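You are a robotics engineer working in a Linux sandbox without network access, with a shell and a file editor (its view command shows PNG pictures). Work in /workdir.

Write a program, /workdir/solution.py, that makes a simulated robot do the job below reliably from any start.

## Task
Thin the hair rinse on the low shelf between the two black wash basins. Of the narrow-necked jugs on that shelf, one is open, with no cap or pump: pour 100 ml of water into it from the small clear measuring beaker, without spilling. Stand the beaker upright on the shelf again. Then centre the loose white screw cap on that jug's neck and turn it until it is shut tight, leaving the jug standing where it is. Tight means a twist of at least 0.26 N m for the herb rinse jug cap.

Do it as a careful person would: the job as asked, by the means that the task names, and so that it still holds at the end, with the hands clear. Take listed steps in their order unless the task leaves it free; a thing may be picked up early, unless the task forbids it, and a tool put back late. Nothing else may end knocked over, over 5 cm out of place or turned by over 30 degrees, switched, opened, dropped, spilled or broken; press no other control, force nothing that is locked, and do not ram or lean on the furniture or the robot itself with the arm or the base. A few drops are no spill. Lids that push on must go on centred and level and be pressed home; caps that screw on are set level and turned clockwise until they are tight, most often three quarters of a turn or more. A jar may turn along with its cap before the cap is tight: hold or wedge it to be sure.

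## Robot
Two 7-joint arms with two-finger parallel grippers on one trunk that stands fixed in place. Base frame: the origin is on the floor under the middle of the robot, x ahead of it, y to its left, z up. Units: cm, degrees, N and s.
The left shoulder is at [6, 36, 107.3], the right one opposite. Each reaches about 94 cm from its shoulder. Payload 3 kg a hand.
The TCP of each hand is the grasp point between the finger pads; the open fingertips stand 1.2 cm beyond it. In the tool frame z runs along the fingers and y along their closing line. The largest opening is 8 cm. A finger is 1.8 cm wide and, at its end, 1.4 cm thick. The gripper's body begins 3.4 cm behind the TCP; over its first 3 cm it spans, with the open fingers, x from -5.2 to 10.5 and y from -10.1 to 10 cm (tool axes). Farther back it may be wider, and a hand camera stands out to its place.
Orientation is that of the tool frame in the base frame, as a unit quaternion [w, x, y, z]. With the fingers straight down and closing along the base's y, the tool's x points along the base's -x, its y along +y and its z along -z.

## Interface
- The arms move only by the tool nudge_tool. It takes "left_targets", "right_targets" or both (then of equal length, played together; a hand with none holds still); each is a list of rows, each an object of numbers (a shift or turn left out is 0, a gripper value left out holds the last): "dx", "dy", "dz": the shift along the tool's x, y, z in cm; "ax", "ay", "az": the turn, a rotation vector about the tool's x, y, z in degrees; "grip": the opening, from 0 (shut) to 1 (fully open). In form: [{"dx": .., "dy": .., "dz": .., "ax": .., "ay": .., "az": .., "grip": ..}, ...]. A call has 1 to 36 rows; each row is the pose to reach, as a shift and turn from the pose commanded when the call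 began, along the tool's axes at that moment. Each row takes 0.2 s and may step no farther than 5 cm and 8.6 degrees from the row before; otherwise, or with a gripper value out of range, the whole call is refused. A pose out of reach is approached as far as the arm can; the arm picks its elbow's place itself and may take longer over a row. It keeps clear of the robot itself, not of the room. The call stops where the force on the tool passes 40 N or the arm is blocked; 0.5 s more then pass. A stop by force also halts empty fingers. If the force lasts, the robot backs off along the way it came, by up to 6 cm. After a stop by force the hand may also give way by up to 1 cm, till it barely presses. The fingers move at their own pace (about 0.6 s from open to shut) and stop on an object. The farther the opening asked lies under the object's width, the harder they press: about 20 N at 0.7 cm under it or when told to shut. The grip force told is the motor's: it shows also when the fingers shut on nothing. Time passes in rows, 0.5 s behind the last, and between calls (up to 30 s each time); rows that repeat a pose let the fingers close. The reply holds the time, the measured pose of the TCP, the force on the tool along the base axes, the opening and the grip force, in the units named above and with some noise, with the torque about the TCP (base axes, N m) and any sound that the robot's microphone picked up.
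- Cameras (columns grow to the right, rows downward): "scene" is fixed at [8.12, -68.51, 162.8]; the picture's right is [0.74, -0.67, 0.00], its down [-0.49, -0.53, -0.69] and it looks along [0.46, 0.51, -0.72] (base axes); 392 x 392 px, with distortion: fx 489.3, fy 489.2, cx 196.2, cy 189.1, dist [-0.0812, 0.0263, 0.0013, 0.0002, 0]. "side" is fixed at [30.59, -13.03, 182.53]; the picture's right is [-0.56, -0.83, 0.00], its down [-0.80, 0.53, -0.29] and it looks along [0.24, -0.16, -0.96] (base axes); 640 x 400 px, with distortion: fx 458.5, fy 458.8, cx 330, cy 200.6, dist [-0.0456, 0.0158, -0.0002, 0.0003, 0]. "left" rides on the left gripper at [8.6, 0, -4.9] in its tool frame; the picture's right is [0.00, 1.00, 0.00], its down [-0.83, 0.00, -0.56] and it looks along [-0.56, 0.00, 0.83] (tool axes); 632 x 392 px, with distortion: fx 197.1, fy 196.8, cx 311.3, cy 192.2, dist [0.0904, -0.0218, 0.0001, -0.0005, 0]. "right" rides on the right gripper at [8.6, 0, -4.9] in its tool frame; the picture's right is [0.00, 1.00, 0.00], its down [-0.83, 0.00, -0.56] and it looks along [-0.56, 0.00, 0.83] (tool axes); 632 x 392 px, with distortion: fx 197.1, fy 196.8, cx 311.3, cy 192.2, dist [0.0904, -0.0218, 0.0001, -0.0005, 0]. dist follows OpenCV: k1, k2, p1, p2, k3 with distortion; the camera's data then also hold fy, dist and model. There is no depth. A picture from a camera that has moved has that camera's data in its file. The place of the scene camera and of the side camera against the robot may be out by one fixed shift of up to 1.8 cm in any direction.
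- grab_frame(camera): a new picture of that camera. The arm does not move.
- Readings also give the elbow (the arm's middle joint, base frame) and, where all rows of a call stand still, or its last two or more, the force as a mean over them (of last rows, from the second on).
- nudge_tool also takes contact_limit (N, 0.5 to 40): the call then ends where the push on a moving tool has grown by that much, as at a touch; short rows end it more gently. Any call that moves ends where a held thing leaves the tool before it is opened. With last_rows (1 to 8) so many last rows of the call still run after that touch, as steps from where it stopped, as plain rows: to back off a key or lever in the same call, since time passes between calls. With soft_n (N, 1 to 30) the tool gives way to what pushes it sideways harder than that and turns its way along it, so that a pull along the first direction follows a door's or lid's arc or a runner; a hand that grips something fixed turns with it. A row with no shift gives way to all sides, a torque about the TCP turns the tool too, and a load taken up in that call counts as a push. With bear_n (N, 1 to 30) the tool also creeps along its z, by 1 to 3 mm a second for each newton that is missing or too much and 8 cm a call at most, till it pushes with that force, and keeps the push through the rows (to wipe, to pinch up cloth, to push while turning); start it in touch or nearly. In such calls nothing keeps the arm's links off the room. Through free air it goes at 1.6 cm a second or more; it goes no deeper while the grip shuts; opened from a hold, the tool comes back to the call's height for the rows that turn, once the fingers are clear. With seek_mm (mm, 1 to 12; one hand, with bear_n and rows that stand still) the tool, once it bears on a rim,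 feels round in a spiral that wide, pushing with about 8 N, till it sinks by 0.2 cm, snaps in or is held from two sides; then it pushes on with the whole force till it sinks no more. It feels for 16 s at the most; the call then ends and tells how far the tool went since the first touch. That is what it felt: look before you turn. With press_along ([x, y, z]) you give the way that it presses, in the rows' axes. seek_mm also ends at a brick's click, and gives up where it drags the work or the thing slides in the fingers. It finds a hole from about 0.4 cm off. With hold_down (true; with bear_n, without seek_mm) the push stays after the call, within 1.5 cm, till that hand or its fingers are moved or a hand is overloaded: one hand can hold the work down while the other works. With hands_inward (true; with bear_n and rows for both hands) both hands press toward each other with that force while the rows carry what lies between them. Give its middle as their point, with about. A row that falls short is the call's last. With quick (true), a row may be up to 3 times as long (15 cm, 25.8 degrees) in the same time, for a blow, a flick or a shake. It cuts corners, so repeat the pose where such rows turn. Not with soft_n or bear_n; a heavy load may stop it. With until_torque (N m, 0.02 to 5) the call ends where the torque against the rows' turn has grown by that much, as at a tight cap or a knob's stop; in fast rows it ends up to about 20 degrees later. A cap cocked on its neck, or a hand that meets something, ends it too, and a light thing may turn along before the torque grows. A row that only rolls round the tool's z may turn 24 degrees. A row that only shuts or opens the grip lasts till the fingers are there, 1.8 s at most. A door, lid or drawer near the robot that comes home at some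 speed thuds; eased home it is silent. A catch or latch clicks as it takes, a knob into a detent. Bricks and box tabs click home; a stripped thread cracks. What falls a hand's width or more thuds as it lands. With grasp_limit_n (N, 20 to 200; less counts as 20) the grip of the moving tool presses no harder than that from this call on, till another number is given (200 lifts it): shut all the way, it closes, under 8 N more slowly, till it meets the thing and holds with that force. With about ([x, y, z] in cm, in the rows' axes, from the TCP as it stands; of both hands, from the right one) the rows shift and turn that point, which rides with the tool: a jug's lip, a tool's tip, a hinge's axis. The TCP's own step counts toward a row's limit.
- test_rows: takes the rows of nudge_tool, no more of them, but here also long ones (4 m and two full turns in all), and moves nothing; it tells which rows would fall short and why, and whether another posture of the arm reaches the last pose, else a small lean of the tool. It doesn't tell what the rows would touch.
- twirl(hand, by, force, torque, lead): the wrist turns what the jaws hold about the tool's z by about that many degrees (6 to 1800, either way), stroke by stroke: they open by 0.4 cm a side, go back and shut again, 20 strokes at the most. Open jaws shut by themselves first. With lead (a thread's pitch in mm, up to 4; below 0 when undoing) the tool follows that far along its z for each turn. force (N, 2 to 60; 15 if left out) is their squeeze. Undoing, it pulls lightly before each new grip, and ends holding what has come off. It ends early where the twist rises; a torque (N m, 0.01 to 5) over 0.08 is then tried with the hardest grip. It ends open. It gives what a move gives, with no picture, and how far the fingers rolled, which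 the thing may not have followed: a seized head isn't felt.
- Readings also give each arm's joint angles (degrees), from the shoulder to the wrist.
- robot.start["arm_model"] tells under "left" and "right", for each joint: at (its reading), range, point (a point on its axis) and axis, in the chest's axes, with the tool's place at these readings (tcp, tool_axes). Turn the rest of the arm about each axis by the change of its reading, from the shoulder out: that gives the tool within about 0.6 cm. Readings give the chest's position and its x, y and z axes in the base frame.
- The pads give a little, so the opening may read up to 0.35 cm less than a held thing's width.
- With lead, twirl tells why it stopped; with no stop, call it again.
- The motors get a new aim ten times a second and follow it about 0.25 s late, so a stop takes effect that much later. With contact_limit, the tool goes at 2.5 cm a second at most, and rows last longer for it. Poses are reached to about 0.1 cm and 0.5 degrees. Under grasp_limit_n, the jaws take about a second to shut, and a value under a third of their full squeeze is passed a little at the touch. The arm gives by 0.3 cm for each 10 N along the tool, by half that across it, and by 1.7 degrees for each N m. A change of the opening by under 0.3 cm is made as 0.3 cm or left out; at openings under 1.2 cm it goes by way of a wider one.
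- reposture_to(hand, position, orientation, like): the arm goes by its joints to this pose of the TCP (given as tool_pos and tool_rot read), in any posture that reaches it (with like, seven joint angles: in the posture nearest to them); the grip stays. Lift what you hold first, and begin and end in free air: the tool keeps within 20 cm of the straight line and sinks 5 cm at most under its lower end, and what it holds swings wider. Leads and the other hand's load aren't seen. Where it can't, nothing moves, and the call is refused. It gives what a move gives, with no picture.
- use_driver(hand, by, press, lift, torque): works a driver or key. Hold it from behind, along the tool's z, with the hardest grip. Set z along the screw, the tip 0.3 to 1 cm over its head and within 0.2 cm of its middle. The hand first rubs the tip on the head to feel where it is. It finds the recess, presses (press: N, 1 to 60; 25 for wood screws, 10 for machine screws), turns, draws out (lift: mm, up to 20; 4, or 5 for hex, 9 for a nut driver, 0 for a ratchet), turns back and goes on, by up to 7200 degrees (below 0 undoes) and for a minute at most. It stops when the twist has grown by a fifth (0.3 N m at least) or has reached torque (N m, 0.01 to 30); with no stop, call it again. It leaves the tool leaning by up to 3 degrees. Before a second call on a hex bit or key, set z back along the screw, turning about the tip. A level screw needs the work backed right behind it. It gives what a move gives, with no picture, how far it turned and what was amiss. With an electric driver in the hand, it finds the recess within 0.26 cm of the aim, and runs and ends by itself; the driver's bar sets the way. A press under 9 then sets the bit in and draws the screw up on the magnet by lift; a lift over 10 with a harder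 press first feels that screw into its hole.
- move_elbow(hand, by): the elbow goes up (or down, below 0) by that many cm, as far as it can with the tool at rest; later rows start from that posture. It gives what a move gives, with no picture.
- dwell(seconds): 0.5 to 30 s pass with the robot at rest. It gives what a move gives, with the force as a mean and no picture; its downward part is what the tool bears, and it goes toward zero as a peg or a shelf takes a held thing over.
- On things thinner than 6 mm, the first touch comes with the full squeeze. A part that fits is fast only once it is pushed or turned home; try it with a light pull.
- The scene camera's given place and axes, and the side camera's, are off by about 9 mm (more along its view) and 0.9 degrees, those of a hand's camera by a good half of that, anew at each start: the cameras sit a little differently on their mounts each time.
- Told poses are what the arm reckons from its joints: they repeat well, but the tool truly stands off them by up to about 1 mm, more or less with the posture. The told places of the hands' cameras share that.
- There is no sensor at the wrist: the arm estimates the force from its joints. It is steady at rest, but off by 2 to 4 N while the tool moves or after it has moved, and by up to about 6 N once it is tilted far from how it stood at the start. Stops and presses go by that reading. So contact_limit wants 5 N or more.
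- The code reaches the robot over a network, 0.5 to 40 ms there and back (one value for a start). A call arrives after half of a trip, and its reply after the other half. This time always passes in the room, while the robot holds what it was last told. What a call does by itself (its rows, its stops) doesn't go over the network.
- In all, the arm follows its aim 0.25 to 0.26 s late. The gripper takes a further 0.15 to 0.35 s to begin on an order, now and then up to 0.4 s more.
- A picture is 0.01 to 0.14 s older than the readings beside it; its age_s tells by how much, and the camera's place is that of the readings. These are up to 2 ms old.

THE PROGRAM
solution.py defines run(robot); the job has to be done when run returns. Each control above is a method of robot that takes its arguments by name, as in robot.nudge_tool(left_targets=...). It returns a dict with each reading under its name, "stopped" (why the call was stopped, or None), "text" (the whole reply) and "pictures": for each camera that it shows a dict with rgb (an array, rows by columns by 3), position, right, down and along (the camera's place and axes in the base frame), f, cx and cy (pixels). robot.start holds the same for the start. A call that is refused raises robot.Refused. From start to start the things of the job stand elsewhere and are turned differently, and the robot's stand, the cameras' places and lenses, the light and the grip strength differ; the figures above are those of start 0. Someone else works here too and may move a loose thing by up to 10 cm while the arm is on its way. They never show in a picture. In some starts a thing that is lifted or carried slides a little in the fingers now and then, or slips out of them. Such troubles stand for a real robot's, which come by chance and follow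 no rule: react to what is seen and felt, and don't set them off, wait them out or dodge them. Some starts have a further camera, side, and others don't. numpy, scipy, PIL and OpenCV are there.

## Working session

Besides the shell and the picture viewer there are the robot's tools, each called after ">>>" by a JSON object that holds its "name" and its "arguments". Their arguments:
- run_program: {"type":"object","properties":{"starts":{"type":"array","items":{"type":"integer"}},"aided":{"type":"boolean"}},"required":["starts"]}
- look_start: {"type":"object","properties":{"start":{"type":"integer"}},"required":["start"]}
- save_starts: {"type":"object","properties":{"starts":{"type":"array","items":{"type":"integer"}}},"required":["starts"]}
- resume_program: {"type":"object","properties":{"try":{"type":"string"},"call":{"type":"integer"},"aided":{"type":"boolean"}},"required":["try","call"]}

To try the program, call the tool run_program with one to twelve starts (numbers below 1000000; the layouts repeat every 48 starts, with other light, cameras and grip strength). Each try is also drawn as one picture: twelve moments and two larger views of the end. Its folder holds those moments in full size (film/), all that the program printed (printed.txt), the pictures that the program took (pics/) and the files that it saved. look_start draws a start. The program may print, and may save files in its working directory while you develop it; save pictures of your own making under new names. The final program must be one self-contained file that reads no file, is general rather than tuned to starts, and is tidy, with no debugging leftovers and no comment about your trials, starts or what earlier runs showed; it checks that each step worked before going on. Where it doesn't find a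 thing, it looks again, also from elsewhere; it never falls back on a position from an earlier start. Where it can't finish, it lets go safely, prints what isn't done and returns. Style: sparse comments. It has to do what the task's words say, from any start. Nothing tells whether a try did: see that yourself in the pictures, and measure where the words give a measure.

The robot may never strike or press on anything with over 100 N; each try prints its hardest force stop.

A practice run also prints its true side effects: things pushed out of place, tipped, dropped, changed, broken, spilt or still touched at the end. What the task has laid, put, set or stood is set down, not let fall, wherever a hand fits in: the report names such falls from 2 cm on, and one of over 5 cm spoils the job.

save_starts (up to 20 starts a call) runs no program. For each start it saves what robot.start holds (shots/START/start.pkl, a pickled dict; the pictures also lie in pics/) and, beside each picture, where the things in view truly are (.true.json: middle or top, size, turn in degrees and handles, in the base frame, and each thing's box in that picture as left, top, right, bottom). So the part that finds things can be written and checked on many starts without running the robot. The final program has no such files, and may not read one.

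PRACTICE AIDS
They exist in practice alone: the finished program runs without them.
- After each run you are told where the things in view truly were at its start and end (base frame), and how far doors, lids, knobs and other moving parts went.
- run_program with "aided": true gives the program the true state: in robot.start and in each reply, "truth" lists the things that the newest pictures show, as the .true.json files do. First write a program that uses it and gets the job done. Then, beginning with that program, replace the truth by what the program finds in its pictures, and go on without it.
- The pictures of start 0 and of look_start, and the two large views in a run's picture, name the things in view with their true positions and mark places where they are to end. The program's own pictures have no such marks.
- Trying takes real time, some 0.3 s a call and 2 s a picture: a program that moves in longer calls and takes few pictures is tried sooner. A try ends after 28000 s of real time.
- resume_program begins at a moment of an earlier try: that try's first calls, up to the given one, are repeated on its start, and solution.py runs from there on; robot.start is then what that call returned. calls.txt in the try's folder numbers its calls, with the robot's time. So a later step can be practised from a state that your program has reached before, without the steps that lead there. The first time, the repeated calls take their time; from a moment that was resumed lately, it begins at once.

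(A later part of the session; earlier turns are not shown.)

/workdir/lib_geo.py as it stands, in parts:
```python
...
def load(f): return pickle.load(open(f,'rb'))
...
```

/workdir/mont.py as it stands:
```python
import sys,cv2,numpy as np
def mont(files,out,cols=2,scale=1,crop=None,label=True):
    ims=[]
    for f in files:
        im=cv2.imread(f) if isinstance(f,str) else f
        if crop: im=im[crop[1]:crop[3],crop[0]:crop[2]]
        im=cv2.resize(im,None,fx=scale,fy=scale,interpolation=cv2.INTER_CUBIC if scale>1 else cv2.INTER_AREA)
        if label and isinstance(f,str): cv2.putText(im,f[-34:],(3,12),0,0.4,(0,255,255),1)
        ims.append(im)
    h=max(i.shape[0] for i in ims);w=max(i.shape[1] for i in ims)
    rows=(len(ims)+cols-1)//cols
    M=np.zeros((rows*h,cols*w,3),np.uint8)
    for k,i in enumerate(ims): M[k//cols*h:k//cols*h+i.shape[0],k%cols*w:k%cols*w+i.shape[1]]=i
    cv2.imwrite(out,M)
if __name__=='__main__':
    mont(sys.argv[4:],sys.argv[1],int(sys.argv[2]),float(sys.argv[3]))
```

>>> {"name": "resume_program", "arguments": {"try": "runs/013_start4", "call": 149, "aided": true}}

```text
start 4: the program ran to its end; ended at 381 s after 163 calls; force stops 0; side effects: rinse jug/cap is still touched; picture: runs/015_start4/film.png
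truly, at the start (base frame, cm): measuring beaker middle [55.7, -13.7, 70.5], turned 2.0 degrees; herb rinse jug middle [72.4, -31.5, 78.9], turned -94.0 degrees; shampoo shelf top [68.0, -27.0, 65.5], turned -90.0 degrees; shampoo pump middle [75.2, -6.9, 100.0], slid to -0.0 (shut 0.0, open 1.8); left bowl tap knob middle [72.5, 12.2, 93.0], turned to 0.0 degrees (shut 0.0, open 90.0); detangler jug cap middle [72.5, -19.5, 91.7], turned -98.0 degrees; blue shampoo jug cap middle [72.5, -43.1, 91.7], turned -94.0 degrees; yellow scrub sponge middle [80.5, -27.8, 124.8]; frosted mixing jar middle [58.8, -47.2, 76.5], turned -90.0 degrees
truly, at the end (base frame, cm): measuring beaker middle [57.1, -14.4, 70.5], turned -6.0 degrees; herb rinse jug middle [74.9, -30.9, 78.9], turned -66.0 degrees; shampoo shelf top [68.0, -27.0, 65.5], turned -90.0 degrees; herb rinse jug cap middle [75.0, -30.8, 91.8], turned 153.0 degrees; detangler jug cap middle [72.5, -19.5, 91.7], turned -98.0 degrees; blue shampoo jug cap middle [72.6, -43.2, 91.7], turned -96.0 degrees; detangler jug middle [72.4, -19.6, 78.9], turned -98.0 degrees; blue shampoo jug middle [72.5, -43.2, 78.9], turned -96.0 degrees; shampoo pump middle [75.2, -6.9, 100.0], slid to -0.0 (shut 0.0, open 1.8); frosted mixing jar middle [58.8, -47.2, 76.5], turned -90.0 degrees; shampoo pump jug middle [76.8, -5.6, 81.1], turned -52.0 degrees; yellow scrub sponge middle [80.5, -27.8, 124.8]; drain hair strainer middle [57.3, -4.4, 67.2], turned -90.0 degrees; left bowl tap knob middle [72.5, 12.2, 93.0], turned to 0.0 degrees (shut 0.0, open 90.0)
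truly, parts that move: shampoo pump slides from 0 (shut) to 18 (open) mm: -0 at the start, -0 to -0 on the way, -0 at the end; left bowl tap knob turns from 0 (shut) to 90 (open) degrees: 0 at the start, 0 to 0 on the way, 0 at the end
s2 z 92.19 yaw -60.2 F [-0.3  1.1  5.9] Mz 0.2 jug 0.0 [72.4, -31.5] rel 231.0  32.4
pressed z 92.33 yaw 29.7 F [-8.1 -0.1 30.7] Mz 0.03 jug 0.0 [72.5, -31.5] rel 231.0  31.9
TURN 30 5 0.95 z 92.08 yaw -31.5 F [-3.5 -0.7  4. ] Mz 0.16 jug -12.0 [73.0, -31.3] rel 271.0 stopped in row 13 (r 30.7
free z 92.27 yaw -39.8 F [-0.7  1.8  0.2] Mz 0.1 jug -12.0 [73.0, -31.3] rel 271.0  31.9
undo z 92.32 yaw 23.2 F [-2.4 -0.7 23.7] Mz 0.02 jug 9.0 [73.2, -31.5] rel 230.0  32.1
pressed z 92.27 yaw 30.1 F [-7.9 -3.2 23.8] Mz 0.21 jug 0.0 [73.2, -31.5] rel 230.0  31.5
TURN 24 3 0.95 z 92.19 yaw -26.0 F [-1.1  0.7  3.6] Mz 0.06 jug -15.0 [73.4, -31.3] rel 270.0 stopped in row 21 (r 31.2
free z 92.31 yaw -39.6 F [-0.9  2.7  1.8] Mz -0.02 jug -15.0 [73.4, -31.4] rel 270.0  31.9
undo z 92.33 yaw 22.0 F [-3.9 -4.9 23.8] Mz 0.12 jug 9.0 [73.6, -31.5] rel 233.0  31.7
pressed z 92.29 yaw 30.1 F [-7.6  2.8 29.9] Mz 0.13 jug 0.0 [73.7, -31.5] rel 233.0  32.1
TURN 30 10 0.95 z 91.84 yaw -32.5 F [-2.1  0.8 27.3] Mz 0.61 jug -12.0 [74.0, -31.4] rel 271.0  32.2
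free z 92.23 yaw -40.1 F [-3.6 -2.3  1.6] Mz 0.14 jug -13.0 [74.0, -31.5] rel 271.0  31.9
undo z 92.27 yaw 17.2 F [-7.6  3.7 22.9] Mz 0.06 jug 3.0 [74.1, -31.3] rel 230.0  31.7
pressed z 92.23 yaw 29.8 F [-5.6 -1.4 19.7] Mz 0.04 jug 0.0 [74.1, -31.3] rel 229.0  31.5
TURN 20 5 0.95 z 91.94 yaw -32.8 F [ 0.2  2.1 18.4] Mz 0.81 jug -8.0 [74.5, -31.2] rel 271.0  30.9
free z 92.33 yaw -39.8 F [ 0.5 -0.4  1.9] Mz 0.03 jug -10.0 [74.5, -31.3] rel 270.0  31.8
undo z 92.39 yaw 13.0 F [-8.3  2.6 24.1] Mz 0.06 jug 2.0 [74.5, -31.1] rel 229.0  31.2
pressed z 92.26 yaw 29.5 F [-11.2  -1.1  25.4] Mz 0.14 jug 0.0 [74.5, -31.2] rel 229.0  31.5
TURN 24 8 0.8 z 92.11 yaw -29.7 F [-1.9 -0.3  3.1] Mz 0.02 jug -13.0 [74.7, -31.4] rel 270.0 stopped in row 8 (ri 31.4
free z 92.26 yaw -39.8 F [-1.9 -0.5  0.1] Mz 0.09 jug -13.0 [74.7, -31.4] rel 270.0  32.1
undo z 92.33 yaw 17.9 F [-8.1  2.  28.3] Mz -0.07 jug 4.0 [74.7, -31.1] rel 230.0  32.0
pressed z 92.32 yaw 29.8 F [-5.6  0.2 14.7] Mz -0.01 jug -2.0 [74.7, -31.0] rel 227.0  31.8
TURN 15 8 0.95 z 92.18 yaw -33.0 F [ 0.5 -1.6 15.1] Mz 0.63 jug -15.0 [74.9, -31.1] rel 270.0  30.6
free z 92.25 yaw -40.0 F [0.1 0.9 0.2] Mz -0.04 jug -15.0 [74.9, -31.1] rel 271.0  32.0
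undo z 92.33 yaw 17.1 F [-5.5  2.3 25.3] Mz 0.17 jug 1.0 [74.9, -30.9] rel 229.0  32.0
```

```bash
cd /workdir; grep -v -e TEST -e "joints allow" runs/013_start4/printed.txt | cut -c1-210 | head -70; python - <<'EOF'
import json
for t in json.load(open('shots/4/pics/000_scene.true.json')) if isinstance(json.load(open('shots/4/pics/000_scene.true.json')), list) else json.load(open('shots/4/pics/000_scene.true.json')).values():
    print(t)
    break
EOF
```

```text
  [8 survey t=32.5 w=8.0 q=[-6, 16, 11, 110, -4, 55, 7]] B[55.7,-13.7,70.5]/2/0 J[72.4,-31.5,78.9]/-94/0 C[58.0,-29.0,66.4]/-90/0
neck [ 72.45 -31.39  92.17  -3.83] 0.8348495
beaker [ 55.62 -13.7   75.32] 0.7781234 0.37351307
cap [ 57.91 -29.    67.17] 0.87024665
  [9 take_beaker t=45.0 w=8.0 q=[51, -10, -28, 150, -96, 45, -49]] B[55.7,-13.7,70.5]/2/0 J[72.4,-31.5,78.9]/-94/0 C[58.0,-29.0,66.4]/-90/0
beaker [ 55.64 -13.67  75.32] 0.5051546 0.5520143
plan (0, 3.0, 0.35) -10 1.4
  [10 take_beaker t=48.6 w=8.0 q=[62, 34, -16, 140, -120, 67, -1]] B[55.7,-13.7,70.5]/2/0 J[72.4,-31.5,78.9]/-94/0 C[58.0,-29.0,66.4]/-90/0
beaker [ 55.75 -13.74  75.32] 0.8224466 0.92998695
  [11 take_beaker t=52.1 w=8.0 q=[60, 56, -16, 125, -119, 78, 6]] B[55.7,-13.7,70.5]/2/0 J[72.4,-31.5,78.9]/-94/0 C[58.0,-29.0,66.4]/-90/0
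level [ 55.8  -13.75  75.32] 0.8596493 5.83 0.6533425 135.1
  [12 lift_beaker t=55.4 w=6.4 q=[60, 56, -16, 125, -119, 78, 6]] B[55.7,-13.8,70.5]/2/0 J[72.4,-31.5,78.9]/-94/0 C[58.0,-29.0,66.4]/-90/0
  [13 lift_beaker t=58.0 w=6.4 q=[61, 52, -17, 127, -120, 78, 5]] B[55.6,-13.8,72.5]/2/0 J[72.4,-31.5,78.9]/-94/0 C[58.0,-29.0,66.4]/-90/0
track [ 0.13  0.05 -0.08 -0.78  0.8 ] 0.8003669 0.52256083
  [14 pour t=65.6 w=6.36 q=[47, 11, -30, 133, -95, 45, -43]] B[62.1,-27.7,94.3]/-29/26 J[72.4,-31.5,78.9]/-94/0 C[58.0,-29.0,66.4]/-90/0
track [ 0.02 -0.04 -0.23  1.84 -2.03] 0.5014435 0.14066489
neck [ 72.5  -31.45  92.17  -4.38] 0.68879795
  [15 pour t=69.1 w=6.36 q=[39, 19, -30, 122, -66, 28, -70]] B[67.7,-27.3,93.8]/-27/44 J[72.4,-31.5,78.9]/-94/0 C[58.0,-29.0,66.4]/-90/0
track [-0.01  0.03 -0.01 -0.52  0.9 ] 0.35879195 0.31604642
neck [ 72.48 -31.42  92.17  -6.6 ] 0.8451787
  [16 pour t=90.1 w=6.32 q=[16, 19, -8, 114, -11, 40, -122]] B[67.9,-27.4,95.0]/-7/75 J[72.4,-31.5,78.9]/-94/0 C[58.0,-29.0,66.4]/-90/0
  [17 stand_beaker t=97.0 w=6.32 q=[59, 16, -31, 142, -111, 59, -19]] B[57.6,-23.8,90.2]/-21/11 J[72.4,-31.5,78.9]/-94/0 C[58.0,-29.0,66.4]/-90/0
track [-0.01  0.03 -0.01  0.79  1.78] 0.6107771 0.5339101
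cap plan (1.5, 0, 0)
place (np.float64(2.749707233216686), (np.float64(57.450386649958105), np.float64(-13.389988553005427), np.float64(75.32494388506657)), 0)
  [18 stand_beaker t=102.9 w=6.28 q=[61, 53, -20, 128, -132, 76, 11]] B[57.3,-13.3,72.4]/7/0 J[72.4,-31.5,78.9]/-94/0 C[58.0,-29.0,66.4]/-90/0
track [-0.   -0.08 -0.08 -0.73  0.44] 0.65643764 0.2572082
down by [0.07335601 0.0103346  0.10996165]
  [19 stand_beaker t=108.6 w=7.96 q=[60, 57, -20, 125, -132, 78, 12]] B[57.6,-12.6,70.5]/11/0 J[72.4,-31.5,78.9]/-94/0 C[58.0,-29.0,66.4]/-90/0
  [20 stand_beaker t=112.0 w=7.96 q=[63, 35, -22, 141, -137, 65, 6]] B[57.4,-12.5,70.5]/17/0 J[72.4,-31.5,78.9]/-94/0 C[58.0,-29.0,66.4]/-90/0
beaker [ 57.42 -12.54  75.32] 0.5952098 0.49462798
level [ 57.42 -12.54  75.32] 0.49462798 2.31 0.48836538 46.1
poured 88.9 of 135.1, tilt 76.4, lag 5.01
  [21 take_beaker t=115.7 w=7.96 q=[54, -10, -31, 150, -95, 45, -50]] B[57.4,-12.5,70.5]/17/0 J[72.4,-31.5,78.9]/-94/0 C[58.0,-29.0,66.4]/-90/0
beaker [ 57.38 -12.5   75.32] 0.48694304 0.519234
plan (0, 3.0, 0.35) 10 1.2
  [22 take_beaker t=119.3 w=7.96 q=[62, 35, -23, 144, -149, 69, 9]] B[57.4,-12.5,70.5]/17/0 J[72.4,-31.5,78.9]/-94/0 C[58.0,-29.0,66.4]/-90/0
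beaker [ 57.42 -12.52  75.32] 0.845339 0.9329495
  [23 take_beaker t=122.8 w=7.96 q=[58, 56, -19, 128, -144, 83, 14]] B[57.4,-12.5,70.5]/17/0 J[72.4,-31.5,78.9]/-94/0 C[58.0,-29.0,66.4]/-90/0
level [ 57.49 -12.52  75.32] 0.76063293 2.01 0.59490734 39.3
  [24 lift_beaker t=125.5 w=6.28 q=[58, 56, -19, 128, -144, 83, 14]] B[57.4,-12.5,70.5]/17/0 J[72.4,-31.5,78.9]/-94/0 C[58.0,-29.0,66.4]/-90/0
  [25 lift_beaker t=128.2 w=6.28 q=[59, 53, -20, 130, -145, 82, 14]] B[57.4,-12.5,72.4]/17/0 J[72.4,-31.5,78.9]/-94/0 C[58.0,-29.0,66.4]/-90/0
track [ 0.12 -0.04 -0.11 -0.32 -0.25] 0.7835614 0.46504757
  [26 pour t=135.9 w=6.28 q=[49, 11, -32, 133, -95, 44, -42]] B[62.1,-27.8,94.3]/-32/27 J[72.4,-31.5,78.9]/-94/0 C[58.0,-29.0,66.4]/-90/0
track [-0.06  0.06  0.02  1.11  0.66] 0.6046342 0.5434874
neck [ 72.5  -31.45  92.17  -3.66] 0.5703888
  [27 pour t=139.1 w=6.28 q=[39, 19, -29, 122, -69, 29, -68]] B[67.7,-27.3,93.8]/-30/44 J[72.4,-31.5,78.9]/-94/0 C[58.0,-29.0,66.4]/-90/0
track [-0.05  0.07  0.02  0.08 -0.22] 0.4824244 0.3450135
neck [ 72.45 -31.45  92.17  -0.76] 0.61956966
  [28 pour t=161.1 w=6.28 q=[15, 19, -7, 113, -9, 41, -125]] B[68.0,-27.6,95.3]/-8/78 J[72.4,-31.5,78.9]/-94/0 C[58.0,-29.0,66.4]/-90/0
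  [29 stand_beaker t=168.4 w=6.12 q=[58, 16, -30, 142, -112, 60, -19]] B[57.6,-23.9,90.4]/-28/12 J[72.4,-31.5,78.9]/-94/0 C[58.0,-29.0,66.4]/-90/0
track [0.   0.07 0.03 0.34 0.65] 0.6746169 0.54472715
cap plan (1.5, 0, 0)
place (np.float64(2.774390061753347), (np.float64(57.450386649958105), np.float64(-13.389988553005427), np.float64(75.32494388506657)), 0)
  [30 stand_beaker t=174.3 w=6.12 q=[62, 54, -21, 128, -132, 77, 11]] B[57.5,-13.3,72.4]/2/0 J[72.4,-31.5,78.9]/-94/0 C[58.0,-29.0,66.4]/-90/0
track [0.02 0.03 0.05 0.17 0.39] 0.79115105 0.6591105
down by [ 0.01420102 -0.03259081  0.05932364]
  [31 stand_beaker t=180.7 w=8.0 q=[62, 57, -20, 125, -131, 78, 12]] B[57.4,-14.3,70.5]/2/0 J[72.4,-31.5,78.9]/-94/0 C[58.0,-29.0,66.4]/-90/0
  [32 stand_beaker t=184.1 w=8.0 q=[64, 36, -22, 141, -136, 66, 6]] B[57.1,-14.4,70.5]/-6/0 J[72.4,-31.5,78.9]/-94/0 C[58.0,-29.0,66.4]/-90/0
beaker [ 57.17 -14.4   75.32] 0.5843549 0.48382846
level [ 57.17 -14.4   75.32] 0.48382846 1.81 0.4686748 34.7
poured 100.3 of 135.1, tilt 78.9, lag 4.93
  [33 take_cap t=193.1 w=8.0 q=[7, 11, -3, 116, 0, 54, 4]] B[57.1,-14.4,70.5]/-6/0 J[72.4,-31.5,78.9]/-94/0 C[58.0,-29.0,66.4]/-90/0
cap [ 58.   -29.02  67.17] 0.9564565
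cap plan (1.2100000000000002, -30, -0.7)
  [34 take_cap t=199.0 w=8.0 q=[9, 37, -1, 129, 4, 15, 34]] B[57.1,-14.4,70.5]/-6/0 J[72.4,-31.5,78.9]/-94/0 C[58.0,-29.0,66.4]/-90/0
cap [ 58.05 -28.98  67.17] 0.8156717
  [35 take_cap t=203.8 w=4.13 q=[8, 45, -1, 124, 4, 11, 34]] B[57.1,-14.4,70.5]/-6/0 J[72.4,-31.5,78.9]/-94/0 C[57.7,-29.6,66.4]/-90/0
  [36 take_cap t=206.4 w=4.13 q=[9, 42, -1, 126, 4, 12, 34]] B[57.1,-14.4,70.5]/-6/0 J[72.4,-31.5,78.9]/-94/0 C[57.7,-29.6,68.5]/-89/0
  [37 seat_cap t=214.3 w=4.1 q=[9, 18, -11, 104, 4, 58, 86]] B[57.1,-14.4,70.5]/-6/0 J[72.4,-31.5,78.9]/-94/0 C[69.4,-37.5,100.6]/-147/1
0.0
```

```bash
cd /workdir; cat vv.py; cat kin.py | head -60; ls shots/4 shots/4/pics
```

```text
import sys,glob,pickle,cv2
from mont import mont
d=glob.glob(f'runs/{sys.argv[1]}*')[0] if '/' not in sys.argv[1] else sys.argv[1]
crop=eval(sys.argv[2]); sc=float(sys.argv[3]); cols=int(sys.argv[4]); ims=[]
for n in sys.argv[5:]:
    f=glob.glob(f'{d}/v{int(n):02d}_*.pkl')[0]; im=pickle.load(open(f,'rb'))['rgb'][...,::-1]
    if crop: im=im[crop[1]:crop[3],crop[0]:crop[2]]
    im=cv2.resize(im,None,fx=sc,fy=sc,interpolation=cv2.INTER_CUBIC); cv2.putText(im,f.split('/')[-1][:-4],(3,12),0,.45,(0,255,255),1); ims.append(im)
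mont(ims,'v/a.png',cols)
import numpy as np,pickle
from scipy.spatial.transform import Rotation as Rot
from lib_motion import frame,rotv,turn_of,unit
S=pickle.load(open('shots/0/start.pkl','rb'))
def rod(a,t):
    K=np.array([[0,-a[2],a[1]],[a[2],0,-a[0]],[-a[1],a[0],0]]); return np.eye(3)+np.sin(t)*K+(1-np.cos(t))*K@K
class Kin:
    def __init__(s,h,start=S):
        m=start['arm_model'][h]; o=np.array([0,0,107.3])
        s.at=np.array(m['at']); s.lo,s.hi=np.array(m['range']).T; s.pt=np.array(m['point'])+o; s.ax=np.array([unit(a) for a in m['axis']])
        s.tcp=np.array(m['tcp'])+o; s.R=np.array(m['tool_axes']).T
        U,_,V=np.linalg.svd(s.R); s.R=U@V
    def fk(s,q):
        R=np.eye(3);t=np.zeros(3);P=[];A=[]
        for i in range(7):
            p=R@s.pt[i]+t;a=R@s.ax[i];P.append(p);A.append(a)
            Q=rod(a,np.radians(q[i]-s.at[i]));R=Q@R;t=Q@(t-p)+p
        return R@s.tcp+t,R@s.R,np.array(P),np.array(A)
    def ik(s,p,R,q,it=60,center=0.0):
        q=np.array(q,float)
        for k in range(it):
            t,Q,P,A=s.fk(q); e=np.r_[(p-t)/30,Rot.from_matrix(R@Q.T).as_rotvec()]
            J=np.vstack([np.cross(A,t-P).T/30,A.T])
            Ji=J.T@np.linalg.inv(J@J.T+1e-3*np.eye(6)); d=Ji@e
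            if center and k<it-8:
                g=np.radians(-np.clip(30-(s.hi-q),0,None)+np.clip(30-(q-s.lo),0,None))
                d+=center*(np.eye(7)-np.linalg.pinv(J)@J)@g
            elif np.abs(e).max()<1e-3: break
            d*=min(1,0.4/np.abs(d).max()); q=np.clip(q+np.degrees(d),s.lo,s.hi)
        return q,np.abs(e).max()<5e-3
    def margin(s,q): return np.minimum(q-s.lo,s.hi-q).min()
def side(psi,pitch=0,up=1):
    c,s_=np.cos(np.radians(psi)),np.sin(np.radians(psi)); cp,sp=np.cos(np.radians(pitch)),np.sin(np.radians(pitch))
    return frame([c*cp,s_*cp,-sp],up*np.array([c*sp,s_*sp,cp]))
shots/4:
pics
start.pkl

shots/4/pics:
000_left.json
000_left.png
000_left.true.json
000_right.json
000_right.png
000_right.true.json
000_scene.json
000_scene.png
000_scene.true.json
000_side.json
000_side.png
000_side.true.json
```

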